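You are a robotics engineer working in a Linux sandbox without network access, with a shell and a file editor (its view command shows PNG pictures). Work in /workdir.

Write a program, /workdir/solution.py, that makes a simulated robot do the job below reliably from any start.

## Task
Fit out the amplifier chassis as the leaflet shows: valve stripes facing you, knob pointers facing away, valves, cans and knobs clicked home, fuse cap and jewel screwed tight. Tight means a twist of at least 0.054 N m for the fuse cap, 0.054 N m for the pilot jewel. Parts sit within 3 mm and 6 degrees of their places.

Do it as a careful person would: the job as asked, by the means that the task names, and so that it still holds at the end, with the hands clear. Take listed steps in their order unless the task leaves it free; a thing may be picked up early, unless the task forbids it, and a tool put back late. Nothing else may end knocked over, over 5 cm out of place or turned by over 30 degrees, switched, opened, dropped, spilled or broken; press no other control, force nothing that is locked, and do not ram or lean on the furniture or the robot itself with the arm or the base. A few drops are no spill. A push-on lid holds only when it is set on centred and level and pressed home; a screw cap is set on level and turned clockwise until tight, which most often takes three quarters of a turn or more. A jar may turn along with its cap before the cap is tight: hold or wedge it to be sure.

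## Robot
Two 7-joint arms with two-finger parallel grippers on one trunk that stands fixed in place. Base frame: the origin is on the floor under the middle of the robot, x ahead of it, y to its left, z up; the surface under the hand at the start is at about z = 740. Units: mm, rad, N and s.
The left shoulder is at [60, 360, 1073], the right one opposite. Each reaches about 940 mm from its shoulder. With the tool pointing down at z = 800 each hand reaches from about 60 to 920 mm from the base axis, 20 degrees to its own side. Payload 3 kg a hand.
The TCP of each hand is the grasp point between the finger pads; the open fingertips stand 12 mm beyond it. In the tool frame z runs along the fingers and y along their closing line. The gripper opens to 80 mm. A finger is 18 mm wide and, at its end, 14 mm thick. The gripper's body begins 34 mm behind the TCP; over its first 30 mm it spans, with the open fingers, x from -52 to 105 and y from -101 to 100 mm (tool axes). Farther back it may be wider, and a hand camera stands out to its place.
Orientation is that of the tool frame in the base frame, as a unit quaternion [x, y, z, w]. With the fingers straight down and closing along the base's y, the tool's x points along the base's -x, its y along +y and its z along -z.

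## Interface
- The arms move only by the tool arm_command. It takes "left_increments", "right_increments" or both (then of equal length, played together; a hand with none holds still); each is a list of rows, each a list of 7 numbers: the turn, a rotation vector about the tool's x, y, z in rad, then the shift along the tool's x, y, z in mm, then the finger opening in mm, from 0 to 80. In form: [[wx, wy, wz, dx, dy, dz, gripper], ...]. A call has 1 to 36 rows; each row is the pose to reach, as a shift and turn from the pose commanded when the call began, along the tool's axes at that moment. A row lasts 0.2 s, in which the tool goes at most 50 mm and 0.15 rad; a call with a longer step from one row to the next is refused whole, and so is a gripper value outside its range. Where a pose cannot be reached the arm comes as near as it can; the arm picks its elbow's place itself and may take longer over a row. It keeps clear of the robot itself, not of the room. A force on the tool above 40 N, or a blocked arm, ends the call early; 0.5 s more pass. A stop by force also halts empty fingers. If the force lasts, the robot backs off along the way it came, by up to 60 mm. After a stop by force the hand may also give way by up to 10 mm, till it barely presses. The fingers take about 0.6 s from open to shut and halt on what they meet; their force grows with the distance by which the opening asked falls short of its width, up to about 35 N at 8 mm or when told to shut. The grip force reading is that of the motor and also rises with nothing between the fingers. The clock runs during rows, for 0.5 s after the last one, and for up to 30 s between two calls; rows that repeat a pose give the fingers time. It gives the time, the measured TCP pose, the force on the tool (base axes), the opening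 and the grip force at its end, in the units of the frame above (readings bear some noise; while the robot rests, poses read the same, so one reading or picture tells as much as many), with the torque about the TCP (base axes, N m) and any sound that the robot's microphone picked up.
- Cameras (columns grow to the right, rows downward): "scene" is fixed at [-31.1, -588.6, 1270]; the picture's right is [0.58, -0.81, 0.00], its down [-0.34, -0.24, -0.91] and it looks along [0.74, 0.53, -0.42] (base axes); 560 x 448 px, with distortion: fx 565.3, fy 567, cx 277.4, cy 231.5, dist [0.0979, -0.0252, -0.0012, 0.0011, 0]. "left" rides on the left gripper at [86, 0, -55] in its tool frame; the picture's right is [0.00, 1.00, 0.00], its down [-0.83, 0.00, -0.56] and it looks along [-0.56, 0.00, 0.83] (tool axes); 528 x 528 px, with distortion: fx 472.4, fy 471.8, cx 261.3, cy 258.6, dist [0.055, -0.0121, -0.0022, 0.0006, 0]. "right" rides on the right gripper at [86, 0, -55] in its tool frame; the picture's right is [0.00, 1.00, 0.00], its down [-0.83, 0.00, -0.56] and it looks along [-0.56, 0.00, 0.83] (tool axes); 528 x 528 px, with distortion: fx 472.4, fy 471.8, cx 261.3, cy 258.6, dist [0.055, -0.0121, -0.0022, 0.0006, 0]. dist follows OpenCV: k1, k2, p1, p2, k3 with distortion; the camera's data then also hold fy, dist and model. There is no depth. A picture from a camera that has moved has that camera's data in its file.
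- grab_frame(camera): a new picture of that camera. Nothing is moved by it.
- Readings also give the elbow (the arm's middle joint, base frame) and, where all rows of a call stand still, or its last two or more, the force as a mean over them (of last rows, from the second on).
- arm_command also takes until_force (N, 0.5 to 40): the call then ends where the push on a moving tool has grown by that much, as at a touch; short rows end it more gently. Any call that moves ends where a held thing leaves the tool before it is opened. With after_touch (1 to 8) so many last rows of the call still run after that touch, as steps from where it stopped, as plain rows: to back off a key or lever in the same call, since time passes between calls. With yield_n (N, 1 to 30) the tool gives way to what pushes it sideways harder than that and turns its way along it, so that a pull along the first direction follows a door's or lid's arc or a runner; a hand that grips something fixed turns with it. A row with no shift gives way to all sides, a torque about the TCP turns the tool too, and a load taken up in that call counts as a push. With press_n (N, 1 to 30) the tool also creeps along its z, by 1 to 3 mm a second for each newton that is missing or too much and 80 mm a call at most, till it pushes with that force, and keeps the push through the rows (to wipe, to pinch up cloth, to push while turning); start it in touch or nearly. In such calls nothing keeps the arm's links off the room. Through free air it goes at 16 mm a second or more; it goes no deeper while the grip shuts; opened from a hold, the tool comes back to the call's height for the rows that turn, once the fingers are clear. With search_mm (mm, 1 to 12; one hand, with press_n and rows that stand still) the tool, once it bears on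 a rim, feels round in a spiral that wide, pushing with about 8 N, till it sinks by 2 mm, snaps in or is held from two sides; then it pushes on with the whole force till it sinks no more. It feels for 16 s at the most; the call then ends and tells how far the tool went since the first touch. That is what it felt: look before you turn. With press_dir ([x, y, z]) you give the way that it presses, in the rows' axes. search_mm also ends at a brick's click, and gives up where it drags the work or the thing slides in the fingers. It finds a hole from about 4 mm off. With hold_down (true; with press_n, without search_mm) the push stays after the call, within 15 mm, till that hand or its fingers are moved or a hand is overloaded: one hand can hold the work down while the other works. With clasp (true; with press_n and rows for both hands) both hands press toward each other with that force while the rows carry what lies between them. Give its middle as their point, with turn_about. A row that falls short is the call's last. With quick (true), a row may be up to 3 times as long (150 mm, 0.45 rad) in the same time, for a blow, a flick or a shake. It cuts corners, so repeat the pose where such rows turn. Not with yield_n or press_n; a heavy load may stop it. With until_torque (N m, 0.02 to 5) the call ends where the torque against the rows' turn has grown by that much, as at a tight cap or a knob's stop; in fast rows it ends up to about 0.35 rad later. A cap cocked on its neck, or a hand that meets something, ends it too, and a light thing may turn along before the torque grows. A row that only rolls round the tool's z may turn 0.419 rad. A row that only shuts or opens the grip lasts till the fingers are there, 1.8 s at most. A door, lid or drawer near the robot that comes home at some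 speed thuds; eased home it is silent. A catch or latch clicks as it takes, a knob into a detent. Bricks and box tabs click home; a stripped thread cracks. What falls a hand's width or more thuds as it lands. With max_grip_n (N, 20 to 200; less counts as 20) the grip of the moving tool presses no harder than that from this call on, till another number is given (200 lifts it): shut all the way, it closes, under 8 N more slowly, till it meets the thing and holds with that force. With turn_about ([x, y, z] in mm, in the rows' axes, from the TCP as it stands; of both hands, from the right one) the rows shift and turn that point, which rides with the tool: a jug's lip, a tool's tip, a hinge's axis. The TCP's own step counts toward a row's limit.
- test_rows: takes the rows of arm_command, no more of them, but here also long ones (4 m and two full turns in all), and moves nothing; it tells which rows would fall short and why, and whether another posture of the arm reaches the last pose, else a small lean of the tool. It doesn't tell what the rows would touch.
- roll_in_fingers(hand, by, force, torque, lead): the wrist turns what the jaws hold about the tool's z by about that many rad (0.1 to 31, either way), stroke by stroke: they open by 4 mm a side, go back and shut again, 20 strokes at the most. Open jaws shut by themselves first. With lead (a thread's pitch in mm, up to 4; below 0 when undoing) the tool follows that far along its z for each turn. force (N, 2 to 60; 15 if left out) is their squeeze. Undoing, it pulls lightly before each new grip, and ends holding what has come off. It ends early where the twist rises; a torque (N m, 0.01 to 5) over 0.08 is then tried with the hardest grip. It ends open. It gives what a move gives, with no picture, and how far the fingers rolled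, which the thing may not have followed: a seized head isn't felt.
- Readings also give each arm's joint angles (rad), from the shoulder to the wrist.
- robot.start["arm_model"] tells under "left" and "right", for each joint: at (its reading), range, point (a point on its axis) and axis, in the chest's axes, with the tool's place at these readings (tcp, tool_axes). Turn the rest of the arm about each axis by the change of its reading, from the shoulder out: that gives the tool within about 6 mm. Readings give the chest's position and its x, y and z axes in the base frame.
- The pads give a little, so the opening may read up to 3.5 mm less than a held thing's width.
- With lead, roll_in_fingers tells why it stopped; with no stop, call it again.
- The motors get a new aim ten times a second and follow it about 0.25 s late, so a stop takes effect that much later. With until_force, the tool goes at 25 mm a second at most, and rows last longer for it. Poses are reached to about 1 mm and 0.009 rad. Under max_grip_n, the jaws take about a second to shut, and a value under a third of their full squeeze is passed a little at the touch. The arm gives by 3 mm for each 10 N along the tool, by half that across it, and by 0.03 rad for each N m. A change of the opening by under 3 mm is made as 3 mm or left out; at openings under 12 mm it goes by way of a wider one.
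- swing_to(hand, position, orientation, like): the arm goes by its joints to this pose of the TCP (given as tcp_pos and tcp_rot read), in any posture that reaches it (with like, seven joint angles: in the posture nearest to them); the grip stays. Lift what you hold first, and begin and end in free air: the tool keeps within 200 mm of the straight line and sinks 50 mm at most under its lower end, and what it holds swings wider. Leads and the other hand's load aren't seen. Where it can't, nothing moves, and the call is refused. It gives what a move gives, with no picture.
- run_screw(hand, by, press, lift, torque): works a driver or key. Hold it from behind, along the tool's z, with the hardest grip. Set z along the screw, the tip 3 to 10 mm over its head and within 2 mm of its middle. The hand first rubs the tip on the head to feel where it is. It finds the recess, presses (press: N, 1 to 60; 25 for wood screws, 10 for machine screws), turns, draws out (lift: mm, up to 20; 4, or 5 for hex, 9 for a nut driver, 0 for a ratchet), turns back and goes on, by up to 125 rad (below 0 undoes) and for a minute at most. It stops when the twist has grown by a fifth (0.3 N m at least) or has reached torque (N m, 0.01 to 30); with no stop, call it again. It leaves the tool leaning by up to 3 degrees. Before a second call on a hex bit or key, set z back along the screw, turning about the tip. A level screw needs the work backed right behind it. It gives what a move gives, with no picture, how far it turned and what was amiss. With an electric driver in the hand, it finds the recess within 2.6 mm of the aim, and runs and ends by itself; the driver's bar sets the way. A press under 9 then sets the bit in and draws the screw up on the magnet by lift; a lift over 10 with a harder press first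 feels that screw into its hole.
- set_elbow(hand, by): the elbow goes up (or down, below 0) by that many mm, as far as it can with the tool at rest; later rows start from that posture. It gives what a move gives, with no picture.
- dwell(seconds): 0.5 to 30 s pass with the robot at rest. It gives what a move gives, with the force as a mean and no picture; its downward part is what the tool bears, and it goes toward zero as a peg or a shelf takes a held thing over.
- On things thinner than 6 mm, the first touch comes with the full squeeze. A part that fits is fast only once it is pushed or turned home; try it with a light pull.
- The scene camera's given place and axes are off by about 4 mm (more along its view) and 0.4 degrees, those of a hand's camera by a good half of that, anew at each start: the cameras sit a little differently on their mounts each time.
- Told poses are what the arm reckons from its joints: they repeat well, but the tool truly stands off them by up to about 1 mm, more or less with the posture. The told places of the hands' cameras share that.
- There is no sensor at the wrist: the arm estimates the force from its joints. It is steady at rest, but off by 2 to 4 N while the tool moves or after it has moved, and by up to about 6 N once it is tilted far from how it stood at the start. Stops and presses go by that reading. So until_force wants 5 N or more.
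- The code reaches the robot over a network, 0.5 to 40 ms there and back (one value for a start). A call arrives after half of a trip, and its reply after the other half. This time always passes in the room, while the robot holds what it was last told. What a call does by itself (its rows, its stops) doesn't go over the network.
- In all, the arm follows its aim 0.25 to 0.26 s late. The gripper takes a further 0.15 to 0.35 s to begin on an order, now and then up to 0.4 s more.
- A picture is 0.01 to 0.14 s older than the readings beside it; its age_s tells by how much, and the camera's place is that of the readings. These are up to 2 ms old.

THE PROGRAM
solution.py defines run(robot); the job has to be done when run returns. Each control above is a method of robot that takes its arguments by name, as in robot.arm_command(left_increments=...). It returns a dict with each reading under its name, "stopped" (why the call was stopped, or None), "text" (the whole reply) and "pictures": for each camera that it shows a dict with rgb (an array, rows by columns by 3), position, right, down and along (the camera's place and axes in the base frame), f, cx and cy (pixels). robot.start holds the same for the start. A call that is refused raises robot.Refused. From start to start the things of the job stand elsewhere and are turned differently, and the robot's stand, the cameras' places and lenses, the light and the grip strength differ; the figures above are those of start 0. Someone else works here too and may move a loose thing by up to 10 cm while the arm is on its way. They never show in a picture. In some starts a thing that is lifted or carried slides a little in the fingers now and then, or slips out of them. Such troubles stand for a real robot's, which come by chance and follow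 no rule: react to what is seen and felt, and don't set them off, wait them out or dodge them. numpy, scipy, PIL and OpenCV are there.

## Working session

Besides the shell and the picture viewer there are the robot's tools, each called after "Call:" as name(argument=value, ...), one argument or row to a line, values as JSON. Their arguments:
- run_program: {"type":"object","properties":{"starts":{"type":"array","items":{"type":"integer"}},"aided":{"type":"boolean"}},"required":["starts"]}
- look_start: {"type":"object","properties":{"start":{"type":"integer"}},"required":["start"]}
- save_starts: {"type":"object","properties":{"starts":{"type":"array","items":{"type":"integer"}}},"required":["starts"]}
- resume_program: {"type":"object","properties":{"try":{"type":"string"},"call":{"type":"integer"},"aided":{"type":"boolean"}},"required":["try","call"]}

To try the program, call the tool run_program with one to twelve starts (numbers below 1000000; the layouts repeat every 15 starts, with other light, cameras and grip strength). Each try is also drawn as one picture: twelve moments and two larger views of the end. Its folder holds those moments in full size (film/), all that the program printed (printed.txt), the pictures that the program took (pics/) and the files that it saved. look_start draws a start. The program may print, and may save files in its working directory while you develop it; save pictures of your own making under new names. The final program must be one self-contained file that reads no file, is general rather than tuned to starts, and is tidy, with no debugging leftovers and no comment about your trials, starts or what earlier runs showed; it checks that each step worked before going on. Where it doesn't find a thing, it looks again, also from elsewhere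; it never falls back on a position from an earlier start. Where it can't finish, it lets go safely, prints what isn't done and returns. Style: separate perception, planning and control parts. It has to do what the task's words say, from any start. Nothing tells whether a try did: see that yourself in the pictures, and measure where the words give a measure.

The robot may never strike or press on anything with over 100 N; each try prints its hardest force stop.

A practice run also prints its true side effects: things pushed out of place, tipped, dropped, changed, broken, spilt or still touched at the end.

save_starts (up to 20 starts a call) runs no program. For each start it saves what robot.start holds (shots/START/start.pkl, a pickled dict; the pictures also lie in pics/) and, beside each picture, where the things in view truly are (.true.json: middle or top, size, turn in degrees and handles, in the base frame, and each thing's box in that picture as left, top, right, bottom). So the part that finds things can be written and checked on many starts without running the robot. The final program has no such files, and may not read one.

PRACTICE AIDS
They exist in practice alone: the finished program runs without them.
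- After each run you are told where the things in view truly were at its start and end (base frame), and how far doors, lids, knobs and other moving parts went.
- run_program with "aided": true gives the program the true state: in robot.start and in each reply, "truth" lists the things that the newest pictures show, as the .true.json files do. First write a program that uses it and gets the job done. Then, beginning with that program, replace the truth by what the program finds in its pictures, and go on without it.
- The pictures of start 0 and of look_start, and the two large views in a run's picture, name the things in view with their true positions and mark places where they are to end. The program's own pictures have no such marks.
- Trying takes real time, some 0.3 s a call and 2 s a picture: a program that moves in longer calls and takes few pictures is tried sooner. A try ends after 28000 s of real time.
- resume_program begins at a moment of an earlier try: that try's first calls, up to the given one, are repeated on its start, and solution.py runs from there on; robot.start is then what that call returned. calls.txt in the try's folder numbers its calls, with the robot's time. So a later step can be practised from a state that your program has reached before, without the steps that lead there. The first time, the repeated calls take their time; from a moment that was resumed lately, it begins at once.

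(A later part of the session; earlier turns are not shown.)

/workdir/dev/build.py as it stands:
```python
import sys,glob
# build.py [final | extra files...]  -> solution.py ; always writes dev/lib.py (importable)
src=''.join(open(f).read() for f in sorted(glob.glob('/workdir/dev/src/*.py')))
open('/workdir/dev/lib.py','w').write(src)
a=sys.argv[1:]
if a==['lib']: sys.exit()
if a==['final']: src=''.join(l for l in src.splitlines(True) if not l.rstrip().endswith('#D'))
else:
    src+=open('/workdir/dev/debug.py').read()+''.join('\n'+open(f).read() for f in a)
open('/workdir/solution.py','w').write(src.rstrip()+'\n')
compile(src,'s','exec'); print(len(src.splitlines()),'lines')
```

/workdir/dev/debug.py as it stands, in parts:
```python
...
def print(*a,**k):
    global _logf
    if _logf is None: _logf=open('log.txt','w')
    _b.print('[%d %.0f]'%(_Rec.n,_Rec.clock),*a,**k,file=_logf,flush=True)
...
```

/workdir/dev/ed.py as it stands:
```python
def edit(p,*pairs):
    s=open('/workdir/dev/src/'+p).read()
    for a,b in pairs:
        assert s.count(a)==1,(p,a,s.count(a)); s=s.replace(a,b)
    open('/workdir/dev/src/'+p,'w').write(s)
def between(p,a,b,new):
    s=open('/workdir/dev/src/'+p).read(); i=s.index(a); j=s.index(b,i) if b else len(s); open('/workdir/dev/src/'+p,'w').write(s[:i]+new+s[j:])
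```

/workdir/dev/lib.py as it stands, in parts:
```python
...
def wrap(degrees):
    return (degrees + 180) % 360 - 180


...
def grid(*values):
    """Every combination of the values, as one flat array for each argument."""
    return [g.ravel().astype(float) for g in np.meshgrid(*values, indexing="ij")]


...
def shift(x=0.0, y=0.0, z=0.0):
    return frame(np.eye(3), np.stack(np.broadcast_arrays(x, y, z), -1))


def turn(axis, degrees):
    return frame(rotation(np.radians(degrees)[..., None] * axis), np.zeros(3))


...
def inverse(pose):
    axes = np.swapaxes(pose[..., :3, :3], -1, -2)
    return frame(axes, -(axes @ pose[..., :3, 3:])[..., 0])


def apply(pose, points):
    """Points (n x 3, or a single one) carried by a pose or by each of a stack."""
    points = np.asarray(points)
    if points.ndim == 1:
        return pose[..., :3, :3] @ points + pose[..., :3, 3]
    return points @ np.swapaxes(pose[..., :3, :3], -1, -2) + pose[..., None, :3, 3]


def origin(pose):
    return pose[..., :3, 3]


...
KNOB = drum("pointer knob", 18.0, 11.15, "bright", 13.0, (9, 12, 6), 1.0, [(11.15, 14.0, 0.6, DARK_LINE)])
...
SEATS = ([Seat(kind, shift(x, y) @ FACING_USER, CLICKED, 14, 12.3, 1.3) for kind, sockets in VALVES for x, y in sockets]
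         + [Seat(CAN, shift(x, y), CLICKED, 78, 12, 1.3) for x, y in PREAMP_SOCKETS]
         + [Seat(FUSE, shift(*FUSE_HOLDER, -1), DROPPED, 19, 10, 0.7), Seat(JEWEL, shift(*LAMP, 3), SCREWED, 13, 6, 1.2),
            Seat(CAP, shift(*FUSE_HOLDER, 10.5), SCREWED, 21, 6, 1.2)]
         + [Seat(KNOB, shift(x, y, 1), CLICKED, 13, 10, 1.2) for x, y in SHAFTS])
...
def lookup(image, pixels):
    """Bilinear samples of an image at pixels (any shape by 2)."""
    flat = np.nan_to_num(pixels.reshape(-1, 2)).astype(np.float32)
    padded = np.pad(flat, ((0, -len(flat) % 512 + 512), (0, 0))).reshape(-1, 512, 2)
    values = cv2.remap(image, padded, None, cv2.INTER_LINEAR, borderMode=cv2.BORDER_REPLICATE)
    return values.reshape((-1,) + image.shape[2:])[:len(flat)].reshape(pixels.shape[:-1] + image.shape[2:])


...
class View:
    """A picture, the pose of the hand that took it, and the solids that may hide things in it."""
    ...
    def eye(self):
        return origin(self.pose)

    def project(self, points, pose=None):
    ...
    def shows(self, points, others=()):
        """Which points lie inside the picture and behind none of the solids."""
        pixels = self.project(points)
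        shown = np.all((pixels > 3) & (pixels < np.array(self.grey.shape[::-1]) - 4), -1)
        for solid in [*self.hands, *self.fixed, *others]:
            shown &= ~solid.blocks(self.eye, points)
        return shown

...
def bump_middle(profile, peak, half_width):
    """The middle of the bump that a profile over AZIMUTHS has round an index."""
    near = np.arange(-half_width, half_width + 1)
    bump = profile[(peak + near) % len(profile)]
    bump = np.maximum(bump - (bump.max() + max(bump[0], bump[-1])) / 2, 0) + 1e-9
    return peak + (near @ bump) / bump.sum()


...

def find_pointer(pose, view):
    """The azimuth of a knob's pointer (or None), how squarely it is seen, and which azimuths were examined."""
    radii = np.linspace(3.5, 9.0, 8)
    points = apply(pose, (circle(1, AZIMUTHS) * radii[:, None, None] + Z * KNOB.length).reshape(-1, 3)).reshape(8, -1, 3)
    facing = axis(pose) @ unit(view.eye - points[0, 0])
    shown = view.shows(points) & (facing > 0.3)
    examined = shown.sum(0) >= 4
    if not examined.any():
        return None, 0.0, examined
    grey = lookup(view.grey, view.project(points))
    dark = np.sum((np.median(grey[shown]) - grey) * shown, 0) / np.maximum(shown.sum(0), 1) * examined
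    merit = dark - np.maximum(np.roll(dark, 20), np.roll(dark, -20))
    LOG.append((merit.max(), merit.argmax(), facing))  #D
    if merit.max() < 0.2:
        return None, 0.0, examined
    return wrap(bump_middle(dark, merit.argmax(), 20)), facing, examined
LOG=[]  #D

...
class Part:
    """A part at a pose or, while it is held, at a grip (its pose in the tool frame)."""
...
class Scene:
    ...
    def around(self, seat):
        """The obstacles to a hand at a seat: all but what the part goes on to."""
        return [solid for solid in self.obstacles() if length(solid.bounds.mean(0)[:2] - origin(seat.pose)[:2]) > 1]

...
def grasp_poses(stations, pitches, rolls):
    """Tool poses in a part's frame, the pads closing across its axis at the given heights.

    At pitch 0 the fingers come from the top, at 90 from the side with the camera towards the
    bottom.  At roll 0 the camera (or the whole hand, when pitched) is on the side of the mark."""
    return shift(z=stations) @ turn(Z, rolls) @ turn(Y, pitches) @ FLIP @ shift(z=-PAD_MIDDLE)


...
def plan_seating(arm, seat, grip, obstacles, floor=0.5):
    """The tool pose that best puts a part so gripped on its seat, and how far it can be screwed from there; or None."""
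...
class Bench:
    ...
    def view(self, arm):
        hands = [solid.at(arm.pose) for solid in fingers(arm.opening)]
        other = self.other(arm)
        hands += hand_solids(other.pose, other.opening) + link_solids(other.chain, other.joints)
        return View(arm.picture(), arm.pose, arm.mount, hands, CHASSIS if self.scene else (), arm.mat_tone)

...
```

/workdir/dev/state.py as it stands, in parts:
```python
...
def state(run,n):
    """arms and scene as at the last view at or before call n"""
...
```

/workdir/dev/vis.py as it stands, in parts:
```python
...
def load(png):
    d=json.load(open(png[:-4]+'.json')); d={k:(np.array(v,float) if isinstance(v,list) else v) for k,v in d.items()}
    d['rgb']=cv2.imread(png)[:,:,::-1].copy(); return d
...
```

View /workdir/tmp/m.png

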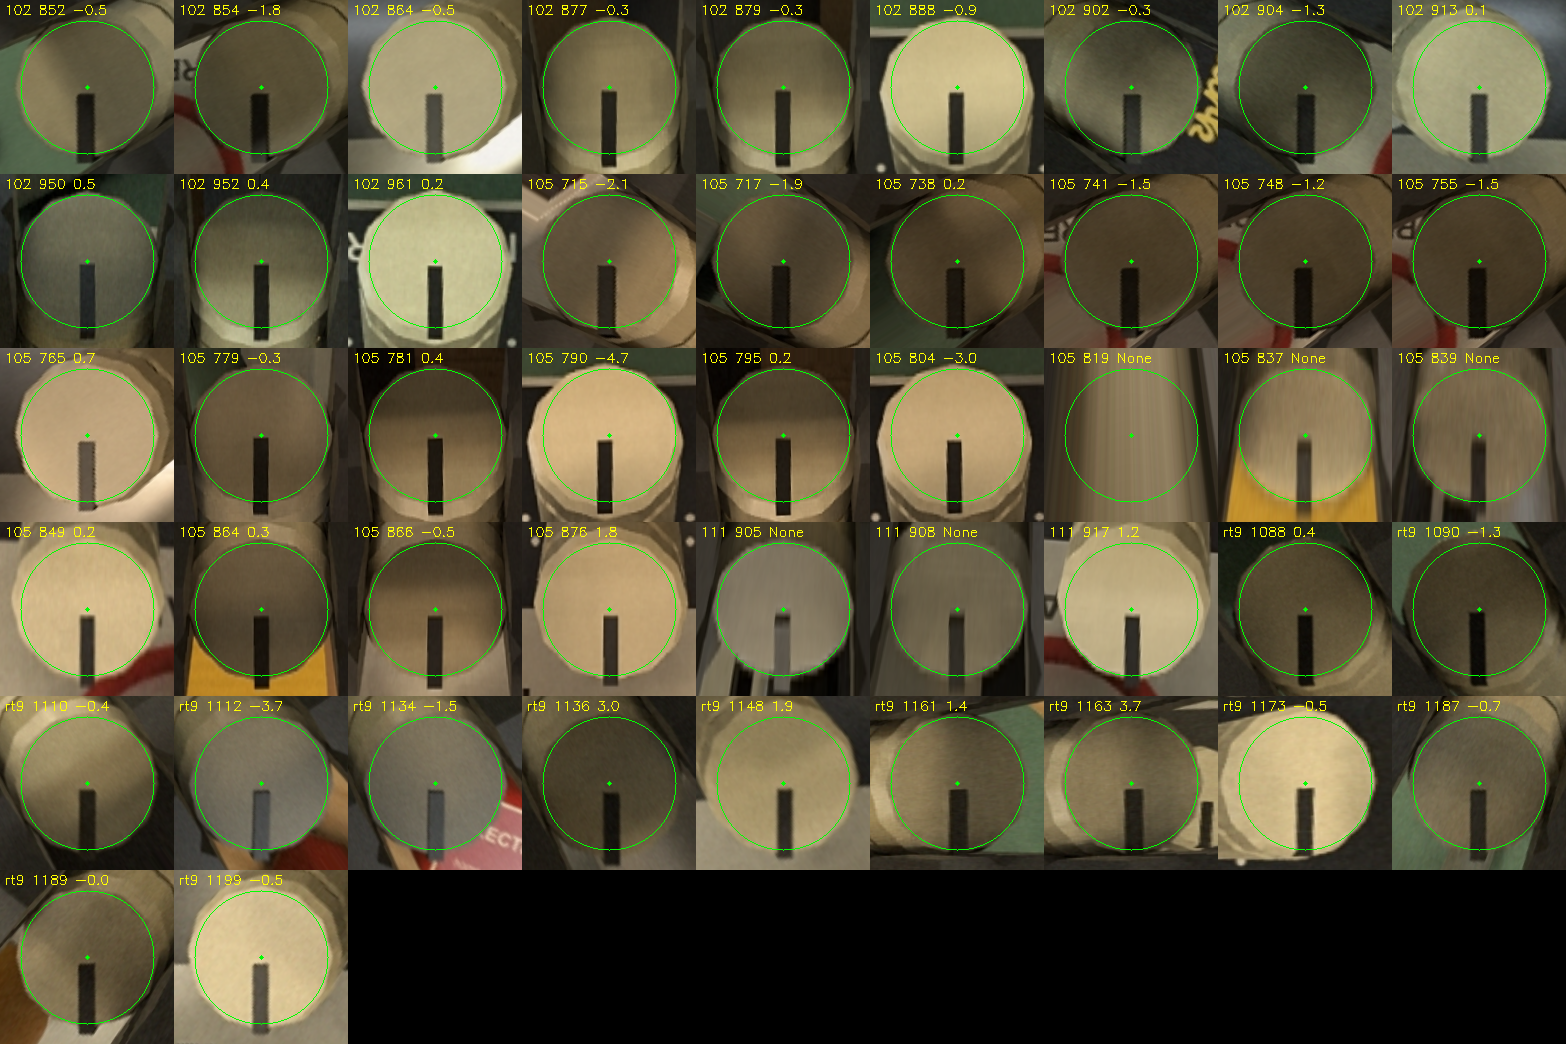

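```bash
cd /workdir/dev; cat > t_kg.py <<'E'
from state import *
for run in ['013_start103','013_start104','013_start106','013_start107','013_start108','013_start109','012_start101','012_start102','012_start105','012_start111']:
    b=state(run,62); b.scene.loose=[]
    out=run[-3:]+' '+str(origin(inverse(b.arms[0].base))[:2].round())
    for k in range(12,16):
        b.scene.fitted={s:Part(s.kind,s.pose) for s in SEATS[:k]}; seat=SEATS[k]; ob=b.scene.around(seat)
        out+='\n   seat %d'%k
        for p in (0,-12,12):
          for arm in b.arms:
            rolls=np.arange(0,360,15); G=grasp_poses(*grid([KNOB.crown],[p],rolls))
            out+=' p%d %s %s'%(p,arm.side[0],''.join('#' if plan_seating(arm,seat,inverse(g),ob,2) else '+' if plan_seating(arm,seat,inverse(g),ob,0.5) else '.' for g in G))
    print(out)
E
OMP_NUM_THREADS=1 python3 t_kg.py
```

```text
103 [500. -25.]
   seat 12 p0 r ........#............... p0 l ........#............... p-12 r .#..................##.. p-12 l .#...................... p12 r ...........+............ p12 l ........#..+............
   seat 13 p0 r #...........+........... p0 l #...........+........... p-12 r #....................... p-12 l #....................... p12 r ...........###+......... p12 l ...........###+.........
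   seat 14 p0 r ................#....... p0 l ................#....... p-12 r .......................# p-12 l .....#.................# p12 r ...........#.+...#...... p12 l ...........#.+..........
   seat 15 p0 r ##..........##.....#.... p0 l ##.....#....##.......... p-12 r ###.....+...#.....##.... p-12 l ###.....+...#........... p12 r ...........####.....#... p12 l ......##...####.....#...
104 [500. -25.]
   seat 12 p0 r ........#............... p0 l ........#............... p-12 r .#..................##.. p-12 l .#...................... p12 r ...........+............ p12 l ........#..+............
   seat 13 p0 r #...........+........... p0 l #...........+........... p-12 r #....................... p-12 l #....................... p12 r ...........###+......... p12 l ...........###+.........
   seat 14 p0 r ................#....... p0 l ................#....... p-12 r .......................# p-12 l .....#.................# p12 r ...........#.+...#...... p12 l ...........#.+..........
   seat 15 p0 r ##..........##.....#.... p0 l ##.....#....##.......... p-12 r ###.....+...#.....##.... p-12 l ###.....+...#........... p12 r ...........####.....#... p12 l ......##...####.....#...
106 [505. -22.]
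   seat 12 p0 r ........................ p0 l ........#............... p-12 r .#..................##.. p-12 l .#...................... p12 r ...........+............ p12 l ........#..+............
   seat 13 p0 r #...........+........... p0 l #...........+........... p-12 r #....................... p-12 l #....................... p12 r ...........###+......... p12 l ...........###+.........
   seat 14 p0 r ................#....... p0 l ................#....... p-12 r .......................# p-12 l .....#.................# p12 r ...........#.+...#...... p12 l ...........#.+..........
   seat 15 p0 r ##..........##.....#.... p0 l ##.....#....##.......... p-12 r ###.....+...#.....##.... p-12 l ###.....+...#........... p12 r ...........####.....#... p12 l ......##...####.....#...
107 [600.  75.]
   seat 12 p0 r ........#............... p0 l ........#............... p-12 r .#..................##.. p-12 l .#..................#... p12 r ...........+............ p12 l ........#..+............
   seat 13 p0 r #...........+........... p0 l #...........+........... p-12 r #....................... p-12 l #....................... p12 r ...........###+......... p12 l ...........###+.........
   seat 14 p0 r ................#....... p0 l ................#....... p-12 r .......................# p-12 l .....#.................# p12 r ...........#.+...#...... p12 l ...........#.+..........
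   seat 15 p0 r ##..........##.....#.... p0 l ##.....#....##.......... p-12 r ###.....+...#.....##.... p-12 l ###.....+...#.....#..... p12 r ...........####.....#... p12 l ......##...####.....#...
108 [550. 125.]
   seat 12 p0 r ........................ p0 l ........#............... p-12 r .#..................##.. p-12 l .#..................#... p12 r ...........+............ p12 l ........#..+............
   seat 13 p0 r #...........+........... p0 l #...........+........... p-12 r #....................... p-12 l #....................... p12 r ...........###+......... p12 l ...........###+.........
   seat 14 p0 r ................#....... p0 l ................#....... p-12 r .......................# p-12 l .....#.................# p12 r ...........#.+...#...... p12 l ...........#.+..........
   seat 15 p0 r ##..........##.....#.... p0 l ##.....#....##.......... p-12 r ###.....+...#.....##.... p-12 l ###.....+...#.....##.... p12 r ...........####.....#... p12 l ......##...####.....#...
109 [613.  35.]
   seat 12 p0 r ........#............... p0 l ........#............... p-12 r .#..................##.. p-12 l .#...................... p12 r ...........+............ p12 l ........#..+............
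   seat 13 p0 r #...........+........... p0 l #...........+........... p-12 r #....................... p-12 l #....................... p12 r ...........###+......... p12 l ...........###+.........
   seat 14 p0 r ................#....... p0 l ................#....... p-12 r .......................# p-12 l .....#.................# p12 r ...........#.+...#...... p12 l ...........#.+..........
   seat 15 p0 r ##..........##.....#.... p0 l ##.....#....##.......... p-12 r ###.....+...#.....##.... p-12 l ###.....+...#.....#..... p12 r ...........####.....#... p12 l ......##...####.....#...
101 [650.  75.]
   seat 12 p0 r ........#............... p0 l ........#............... p-12 r .#..................##.. p-12 l .#..................#... p12 r ...........+............ p12 l ........#..+............
   seat 13 p0 r #...........+........... p0 l #...........+........... p-12 r #....................... p-12 l #....................... p12 r ...........###+......... p12 l ...........###+.........
   seat 14 p0 r ................#....... p0 l ................#....... p-12 r .......................# p-12 l .....#.................# p12 r ...........#.+...#...... p12 l ...........#.+..........
   seat 15 p0 r ##..........##.....#.... p0 l ##.....#....##.......... p-12 r ###.....+...#.....##.... p-12 l ###.....+...#.....#..... p12 r ...........####.....#... p12 l ......##...####.........
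102 [701. -25.]
   seat 12 p0 r ........#............... p0 l ........#............... p-12 r .#..................##.. p-12 l .#...................... p12 r ........#..+............ p12 l ........#..+............
   seat 13 p0 r #...........+........... p0 l #...........+........... p-12 r #....................... p-12 l #....................... p12 r ...........###+......... p12 l ...........###+.........
   seat 14 p0 r ................#....... p0 l ................#....... p-12 r .......................# p-12 l .....#.................# p12 r ...........#.+...#...... p12 l ...........#.+..........
   seat 15 p0 r ##.....#....##.....#.... p0 l ##.....#....##.......... p-12 r ###.....+...#.....##.... p-12 l ###.....+...#.....#..... p12 r ...........####.....#... p12 l ......##...####.....#...
105 [650.  25.]
   seat 12 p0 r ........#............... p0 l ........#............... p-12 r .#..................##.. p-12 l .#...................... p12 r ...........+............ p12 l ........#..+............
   seat 13 p0 r #...........+........... p0 l #...........+........... p-12 r #....................... p-12 l #....................... p12 r ...........###+......... p12 l ...........###+.........
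   seat 14 p0 r ................#....... p0 l ................#....... p-12 r .......................# p-12 l .....#.................# p12 r ...........#.+...#...... p12 l ...........#.+..........
   seat 15 p0 r ##.....#....##.....#.... p0 l ##.....#....##.......... p-12 r ###.....+...#.....##.... p-12 l ###.....+...#.....#..... p12 r ...........####.....#... p12 l ......##...####.....#...
111 [550.  25.]
   seat 12 p0 r ........#............... p0 l ........#............... p-12 r .#..................##.. p-12 l .#...................... p12 r ...........+............ p12 l ........#..+............
   seat 13 p0 r #...........+........... p0 l #...........+........... p-12 r #....................... p-12 l #....................... p12 r ...........###+......... p12 l ...........###+.........
   seat 14 p0 r ................#....... p0 l ................#....... p-12 r .......................# p-12 l .....#.................# p12 r ...........#.+...#...... p12 l ...........#.+..........
   seat 15 p0 r ##..........##.....#.... p0 l ##.....#....##.......... p-12 r ###.....+...#.....##.... p-12 l ###.....+...#.....#..... p12 r ...........####.....#... p12 l ......##...####.....#...
```

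```bash
cd /workdir/dev; python3 - <<'E'
from ed import *
edit('36_marks.py',('''    return wrap(bump_middle(dark, merit.argmax(), 20)), facing, examined
''','''    return wrap(bar_direction(pose @ shift(z=KNOB.length), view, bump_middle(dark, merit.argmax(), 20))), facing, examined
'''),('''def find_pointer(''','''def bar_direction(top, view, azimuth):
    """The direction in which a dark bar runs from near the middle of a face, given roughly."""
    along, across, aside = np.linspace(2.5, 9.5, 15), np.linspace(-2.4, 2.4, 33), 0.0
    for _ in range(3):
        points = apply(top @ turn(Z, azimuth), np.stack(grid(along, across + aside, [0]), -1)).reshape(15, 33, 3)
        grey, shown = lookup(view.rgb, view.project(points)).mean(2), view.shows(points).all(1)
        if shown.sum() < 10:
            break
        dark = np.clip(1 - grey / np.linspace(grey[:, 0], grey[:, -1], 33, axis=1).clip(1), 0, 1)
        dark = np.clip(dark / (dark.max(1, keepdims=True) + 1e-6), 0.2, 0.8) - 0.2 + 1e-6
        slope, offset = np.polyfit(along[shown], (dark @ across / dark.sum(1))[shown], 1)
        azimuth, aside = azimuth + np.degrees(np.arctan(slope)), aside + offset
    return azimuth


def find_pointer('''))
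E
python3 build.py lib; cat > t_kn2.py <<'E'
from rv import *
import lib
D=pickle.load(open('../tmp/knobs.pkl','rb')); E=[]
for run,n,what,rgb,vp,f,c,lens,hands,pose in D:
    v=View(dict(rgb=rgb,f=f[0],fy=f[1],cx=c[0],cy=c[1],dist=lens),vp,np.eye(4),hands)
    r=[find_pointer(pose@shift(*d)@turn(Z,20),v) for d in ((0,0,0),(0,.4,0),(0,-.4,0),(0,0,.6))]
    if r[0][0] is None: continue
    E.append(r[0][0]+20); print(run[-3:],n,what,'%.2f'%r[0][1],np.round([x[0]+20 if x[0] is not None else np.nan for x in r],1))
print(np.std(E),np.mean(E))
E
python3 t_kn2.py
```

```text
102 852 grip 0.52 [0.4 0.4 0.4 0.3]
102 854 grip 0.52 [0.6 0.6 0.5 0.5]
102 864 SEAT 0.75 [0.6 0.6 0.5 0.5]
102 877 grip 0.54 [-0.3 -0.3 -0.3 -0.2]
102 879 grip 0.54 [-0.2 -0.2 -0.2 -0.1]
102 888 SEAT 0.76 [-0.1 -0.1 -0.1 -0. ]
102 902 grip 0.55 [-0.   0.  -0.  -2.9]
102 904 grip 0.54 [-0.2 -0.2 -0.2 -0.3]
102 913 SEAT 0.74 [0.4 0.3 0.4 0.3]
102 950 grip 0.55 [0.3 0.3 0.3 0.4]
102 952 grip 0.54 [0.3 0.3 0.3 0.3]
102 961 SEAT 0.76 [0.3 0.3 0.3 0.4]
105 715 grip 0.51 [-0.3 -0.3 -0.3 -0.4]
105 717 grip 0.51 [-0.2 -0.1 -0.2 -0.3]
105 738 grip 0.49 [0.5 0.5 0.5 0.3]
105 741 grip 0.49 [0.3 0.3 0.3 0.5]
105 748 grip 0.49 [ 0.   0.   0.  -0.1]
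105 755 grip 0.49 [0.4 0.4 0.4 0.2]
105 765 SEAT 0.72 [0.3 0.3 0.3 0.4]
105 779 grip 0.51 [-0.3 -0.3 -0.3 -0.4]
105 781 grip 0.51 [0.2 0.2 0.2 0.3]
105 790 SEAT 0.76 [-0.4 -0.4 -0.5 -0.4]
105 795 grip 0.52 [0. 0. 0. 0.]
105 804 SEAT 0.76 [ 0.  0.  0. -0.]
105 849 SEAT 0.54 [-0.2 -0.2 -0.2 -0.2]
105 864 grip 0.49 [0.1 0.1 0.1 0.3]
105 866 grip 0.49 [-0.6 -0.6 -0.6 -0.4]
105 876 SEAT 0.73 [0.1 0.1 0.1 0.2]
111 917 SEAT 0.55 [-0.3 -0.3 -0.3  0. ]
rt9 1088 grip 0.81 [0.5 0.5 0.5 0.6]
rt9 1090 grip 0.80 [1.2 1.2 1.2 1.2]
rt9 1110 grip 0.50 [-0.7 -0.7 -0.7 -1.1]
rt9 1112 grip 0.52 [-1.9 -1.8 -1.9 -6.4]
rt9 1134 grip 0.52 [-1.1 -1.  -1.   1. ]
rt9 1136 grip 0.51 [0.3 0.3 0.3 0.2]
rt9 1148 SEAT 0.73 [ 0.  0.  0. -0.]
rt9 1161 grip 0.51 [-0.5 -0.5 -0.5 -0.5]
rt9 1163 grip 0.51 [0.6 0.6 0.6 0.6]
rt9 1173 SEAT 0.70 [-0.2 -0.2 -0.2 -0.2]
rt9 1187 grip 0.50 [-0.2 -0.2 -0.2  0.1]
rt9 1189 grip 0.51 [0.2 0.2 0.2 1.1]
rt9 1199 SEAT 0.71 [-0.2 -0.1 -0.1 -0.1]
0.5031926031275373 -0.004398802061389449
```

```bash
cd /workdir/dev && wc -l src/*.py && cat src/60_skills.py
```

```text
    18 src/00_head.py
   203 src/10_geometry.py
   165 src/20_model.py
   169 src/30_view.py
   212 src/32_fit.py
   292 src/34_find.py
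   128 src/36_marks.py
    97 src/38_scene.py
   235 src/40_planning.py
   202 src/42_grasps.py
   115 src/44_moves.py
   122 src/50_control.py
   149 src/55_bench.py
   267 src/60_skills.py
   114 src/70_task.py
  2488 total


# =============================================================================
# Control: handling parts
# =============================================================================

class Hands:
    """The moves by which a part is picked up, shifted, passed on and put down."""

    FAINT = 0.13            # edges that agree less than this with a picture are not those of the part

    def __init__(self, bench):
        self.bench, self.scene = bench, bench.scene

    def take(self, arm, part):
        """Shuts the jaws on a part."""
        arm.set_jaws(0, max_grip_n=200)
        print('take', arm.side, part.kind.name, 'opening', arm.opening)  #D
        if not max(part.kind.width - 7, 2.5) < arm.opening < part.kind.width + 4:
            arm.failed.append(arm.pose)
            arm.set_jaws(max(arm.opening, part.kind.width) + 8)
            arm.move(arm.pose @ shift(z=-STANDOFF), 12)
            raise Trouble(f"the jaws did not shut on the {part.kind.name}")
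        grip = inverse(arm.pose) @ part.pose
        station = held_at(grip)
        squared = frame_along(axis(grip) * [1, 0, 1], grip[:3, 0], apply(grip, station) * [1, 0, 1]) @ shift(*-station)
        arm.part, part.grip = part, squared

    def let_go(self, arm, play=PLAY):
        part, arm.part = arm.part, None
        part.pose, part.grip = arm.pose @ part.grip, None
        arm.set_jaws(part.kind.width + play)
        return part

    def check_grip(self, arm):
        """Measures with the hand's own camera how the part lies in the fingers."""
        part, view = arm.part, self.bench.view(arm)
        grip, agreement = fit_in_hand(part.kind, arm.pose, part.grip, view)
        if agreement < 2 * self.FAINT:
            about = shift(z=PAD_MIDDLE)
            slid = [about @ turn(Y, swing) @ inverse(about) @ part.grip @ shift(z=slide) for swing, slide in zip(*grid((-22, 0, 22), (-14, 0, 14)))]
            other, better = max((fit_in_hand(part.kind, arm.pose, guess, view, 8) for guess in slid), key=lambda fit: fit[1])
            grip, agreement = (other, better) if better > agreement + 0.06 else (grip, agreement)
        print('grip', arm.side, 'agree %.2f' % agreement, 'moved', apply(grip, part.kind.middle) - apply(part.grip, part.kind.middle), '%.1f deg' % angle_between(axis(grip), axis(part.grip)), GRIP(grip))  #D
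        if agreement > self.FAINT:
            part.grip = grip
        part.pose = arm.pose @ part.grip
        part.read_mark([view])
        TRUTH(self.bench, part)  #D

    def pick_up(self, pick):
        arm, part = pick.arm, pick.part
        self.bench.park(self.bench.other(arm))
        arm.set_jaws(pick.opening)
        self.bench.travel(arm, part.pose @ pick.grasp @ shift(z=-STANDOFF))
        view = self.bench.view(arm)
        neighbours = [solid for other in self.scene.loose if other is not part for solid in other.solids()]
        pose, agreement = track(part.kind, part.pose, view, neighbours)
        colour = colour_score(part.kind, pose[None], [Colours(view)])[0][0]
        print('track agree %.2f colour %.2f' % (agreement, colour), 'moved', apply(pose, part.kind.middle) - part.middle)  #D
        if agreement + 0.5 * colour < 0.25:
            raise Trouble(f"the {part.kind.name} has been moved")
        part.pose = pose
        goal = pose @ pick.grasp
        arm.reach(goal @ shift(z=-STANDOFF + 12), within=0.5)
        short = arm.feel(goal, 9)
        print('descent short %.1f' % short)  #D
        if short > 3.5:
            arm.failed.append(goal)
            arm.move(goal @ shift(z=-STANDOFF), 12)
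            raise Trouble(f"the fingers met something on their way to the {part.kind.name}")
        self.take(arm, part)
        self.scene.loose.remove(part)
        arm.follow(shift(z=np.array([0, 10, 70])) @ arm.pose, np.array([5, 15]))
        self.check_grip(arm)

    def drag(self, arm, start, end):
        """Presses the shut fingertips on a part and draws it over the ground."""
        self.bench.park(self.bench.other(arm))
        arm.set_jaws(0)
        self.bench.travel(arm, shift(z=22) @ start)
        arm.feel(shift(z=-8) @ start, 5, 4)
        down = (-arm.pose[2, :3]).tolist()
        arm.stay(3, press_n=5, press_dir=down)
        arm.move(shift(*origin(end) - origin(start)) @ arm.pose, 2, press_n=5, press_dir=down)
        arm.follow(shift(z=np.array([0, 4, 45])) @ arm.pose, np.array([1, 15]))

    def set_down(self, arm, effort=None):
        """Leaves the held part in the open, where it can be picked up in a better grasp."""
        self.bench.park(self.bench.other(arm))
        pose = plan_set_down(arm, self.bench.arms, self.scene.obstacles(), effort)
        if pose is None:
            raise Trouble(f"there is no room to set the {arm.part.kind.name} down")
        self.bench.travel(arm, shift(z=35) @ pose @ inverse(arm.part.grip))
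        self.check_grip(arm)
        goal = pose @ turn(Z, heading(inverse(pose) @ arm.part.pose)) @ inverse(arm.part.grip)
        arm.reach(shift(z=20) @ goal, within=0.5)
        arm.feel(shift(z=-3) @ goal, 6, 3)
        self.scene.loose.append(self.let_go(arm))
        arm.move(arm.pose @ shift(z=-STANDOFF), 12)

    def meet(self, holder, guest, visits):
        """Brings the guest before the held part, for the first of the visits that can be made; returns that one."""
        opening = holder.part.kind.width + PLAY
        guest.set_jaws(opening)
        for visit in visits[:10]:
            meetings = plan_meetings(holder, guest, visit, STANDOFF, opening, self.scene.obstacles())
            for hold, wait in itertools.islice(meetings, 3):
                try:
                    if max(gap(holder.pose, hold)) > 1:
                        if clearance(hold[None], moving_points(holder), arm_solids(guest), 60)[0] < 50 or gap(holder.pose, guest.pose)[0] < 200:
                            self.bench.park(guest)
                        self.bench.travel(holder, hold)
                    self.bench.travel(guest, wait)
                    return visit
                except Lost:
                    raise
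                except Trouble as trouble:
                    print('meet:', trouble)  #D
                    continue
        raise Trouble(f"the hands cannot meet at the {holder.part.kind.name}")

    def hand_over(self, holder, visits):
        """Passes the part to the other hand, unless what that hand sees of it calls for another plan."""
        guest, part = self.bench.other(holder), holder.part
        print('visits', [GRIP(inverse(v)) for v in visits[:3]])  #D
        visit = self.meet(holder, guest, visits)
        planned = part.grip
        self.check_grip(holder)
        view = self.bench.view(guest)
        grip, agreement = fit_in_hand(part.kind, holder.pose, part.grip, view)
        if agreement > self.FAINT:
            part.pose = holder.pose @ grip
        print('guest', GRIP(inverse(visit)), 'agree %.2f' % agreement, 'moved', part.middle - apply(holder.pose @ part.grip, part.kind.middle))  #D
        part.read_mark([view])
        distance, angle = gap(planned @ shift(*part.kind.middle), part.grip @ shift(*part.kind.middle))
        if distance > 6 or angle > 9:
            return
        if share_part(part.kind, inverse(part.grip), visit[None])[0] < 2:
            return
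        goal = part.pose @ visit
        guest.reach(goal @ shift(z=-STANDOFF + 10), within=0.5)
        if guest.feel(goal, 10) > 4:
            guest.failed.append(goal)
            guest.move(goal @ shift(z=-STANDOFF), 12)
            raise Trouble(f"the {guest.side} hand met something on its way to the {part.kind.name}")
        self.take(guest, part)
        holder.part = None
        holder.set_jaws(part.kind.width + PLAY)
        holder.move(holder.pose @ shift(z=-STANDOFF), 12)
        guest.stay()
        self.bench.park(holder)
        self.check_grip(guest)


class Fitter:
    """The moves by which a held part is made fast in its seat."""

    NUDGES = [(0, 0), (1, 0), (-1, 0), (0, 1), (0, -1), (2, 0), (-2, 0)]    # in units of the seat's play, x towards the camera
    PUSH = 26               # N
    SCREW_GRIP = 26         # N; at this the fingers slip long before a thread strips
    TIGHT = 0.08            # N m

    def __init__(self, hands):
        self.hands, self.bench, self.scene, self.redone = hands, hands.bench, hands.scene, set()

    @staticmethod
    def height(arm, seat):
        """How far the held part stands above its seat."""
        return origin(arm.pose @ arm.part.grip)[2] - origin(seat.pose)[2]

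    def lift_out(self, arm, seat):
        arm.move(shift(z=seat.entry + 12 - self.height(arm, seat)) @ arm.pose, 5)

    def aim(self, arm, seat):
        """Measures the grip anew above a seat, and returns the tool pose that puts the part on it."""
        self.hands.check_grip(arm)
        part = arm.part
        goal = seat.pose @ turn(Z, 0 if seat.kind in MARKED else heading(part.pose)) @ inverse(part.grip)
        room = hand_room(goal[None], seat.kind.width + 6, self.scene.around(seat), floor=-1)[0]
        if room < -1 or not is_final(seat.kind, inverse(part.grip)) or (seat.kind in MARKED and not part.marked):
            raise Trouble(f"the {seat.kind.name} has slid in the fingers")
        return goal

    def enter(self, arm, seat):
        """Lowers the part until it rests in its seat, trying a little to each side if it does not go in."""
        for attempt, nudge_by in enumerate(self.NUDGES):
            goal = self.aim(arm, seat)
            goal = shift(*apply(turn(Z, heading(goal)), seat.play * np.array([*nudge_by, 0]))) @ goal
            arm.reach(shift(z=seat.entry + 4) @ goal, 6)
            arm.feel(shift(z=-1.5) @ goal, 7, 3)
            print('touch at %.1f' % self.height(arm, seat), 'nudge', nudge_by, arm.force)  #D
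            if seat.kind is FUSE and attempt > 2 and self.height(arm, seat) > seat.catch:
                arm.press(8, search_mm=2)
            if self.height(arm, seat) < seat.catch:
                return
            self.lift_out(arm, seat)
        raise Trouble(f"the {seat} does not go in")

    def push_home(self, arm, seat):
        """Presses the part until it clicks.  If it sticks, it is rocked about its axis and pressed in a fresh grip."""
        arm.sounds.clear()
        about = shift(*origin(seat.pose))
        for rock in (0, 2.5, 5):
            if rock:
                arm.press(14, about @ turn(Z, rock * np.sin(np.linspace(0, 2 * np.pi, 17))) @ inverse(about) @ arm.pose)
                arm.set_jaws(seat.kind.width + 4)
                arm.set_jaws(0)
            arm.press(30 if rock else self.PUSH)
            print('pressed', rock, 'to %.1f' % self.height(arm, seat), arm.sounds, arm.force)  #D
            if any("snap" in sound or "click" in sound for sound in arm.sounds):
                return
        self.lift_out(arm, seat)
        raise Trouble(f"the {seat} did not click")

    def screw_home(self, arm, seat, stroke):
        """Turns the part clockwise, stroke by stroke, until it has twice held against the fingers' twist."""
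        about = frame_along(Z, X, origin(arm.pose @ arm.part.grip))
        start, angles, held = inverse(about) @ arm.pose, np.linspace(0, -stroke, stroke // 6 + 1), 0
        for turned in range(0, 1200, stroke):
            sunk = np.minimum((turned - angles) / 360, 2) * THREAD_PITCH
            arm.follow(about @ turn(Z, angles) @ shift(z=-sunk) @ start, turn_speed=7.5, max_grip_n=self.SCREW_GRIP)
            twist = arm.read("wrist_torque")[2]
            op = arm.opening  #D
            arm.set_jaws(seat.kind.width + 8)
            twist -= arm.read("wrist_torque")[2]
            print('stroke', turned + stroke, 'twist %.3f' % twist, op, arm.force, arm.sounds)  #D
            held = held + 1 if twist > self.TIGHT else 0
            if held >= 2 and turned >= 720:
                return
            arm.follow(about @ turn(Z, angles[::-1]) @ shift(z=-sunk[-1]) @ start, turn_speed=7.5)
            arm.set_jaws(0)
        return  #D
        self.lift_out(arm, seat)
        raise Trouble(f"the {seat} does not get tight")

    def sits_right(self, arm, seat):
        """Whether the hand's camera shows the part in its seat, upright and turned as it should be."""
        view = self.bench.view(arm)
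        pose, agreement = track(seat.kind, seat.pose, view, self.scene.installed())
        part = Part(seat.kind, pose)
        part.read_mark([view])
        off = inverse(seat.pose) @ part.pose
        print('SEATED', seat, 'agree %.2f' % agreement, 'off', origin(off), 'tilt %.1f yaw %.1f' % (angle_between(axis(off), Z), heading(off)))  #D
        TRUTH(self.bench, part)  #D
        return agreement > 0.2 and origin(off)[2] < 2.5 and (not part.marked or abs(heading(off)) < 4.5)

    def install(self, arm, seat, tool, stroke):
        """Puts the held part on its seat, makes it fast, and checks it; one that sits badly is taken off again."""
        self.bench.park(self.bench.other(arm))
        self.bench.travel(arm, shift(z=seat.entry + 12) @ tool)
        self.enter(arm, seat)
        if seat.fastening == CLICKED:
            self.push_home(arm, seat)
        elif seat.fastening == SCREWED:
            self.screw_home(arm, seat, stroke)
        part, seated = self.hands.let_go(arm, 8), arm.pose
        arm.follow(shift(z=np.array([0, 20, 50])) @ seated, np.array([6, 15]))
        if not self.sits_right(arm, seat):
            if seat.fastening != SCREWED and seat not in self.redone:
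                self.redone.add(seat)
                arm.feel(seated, 9)
                self.hands.take(arm, part)
                self.lift_out(arm, seat)
                raise Trouble(f"the {seat} did not sit right")
            print(f"The {seat} could not be seen to sit right.")
        self.scene.fitted[seat] = Part(seat.kind, seat.pose)
```

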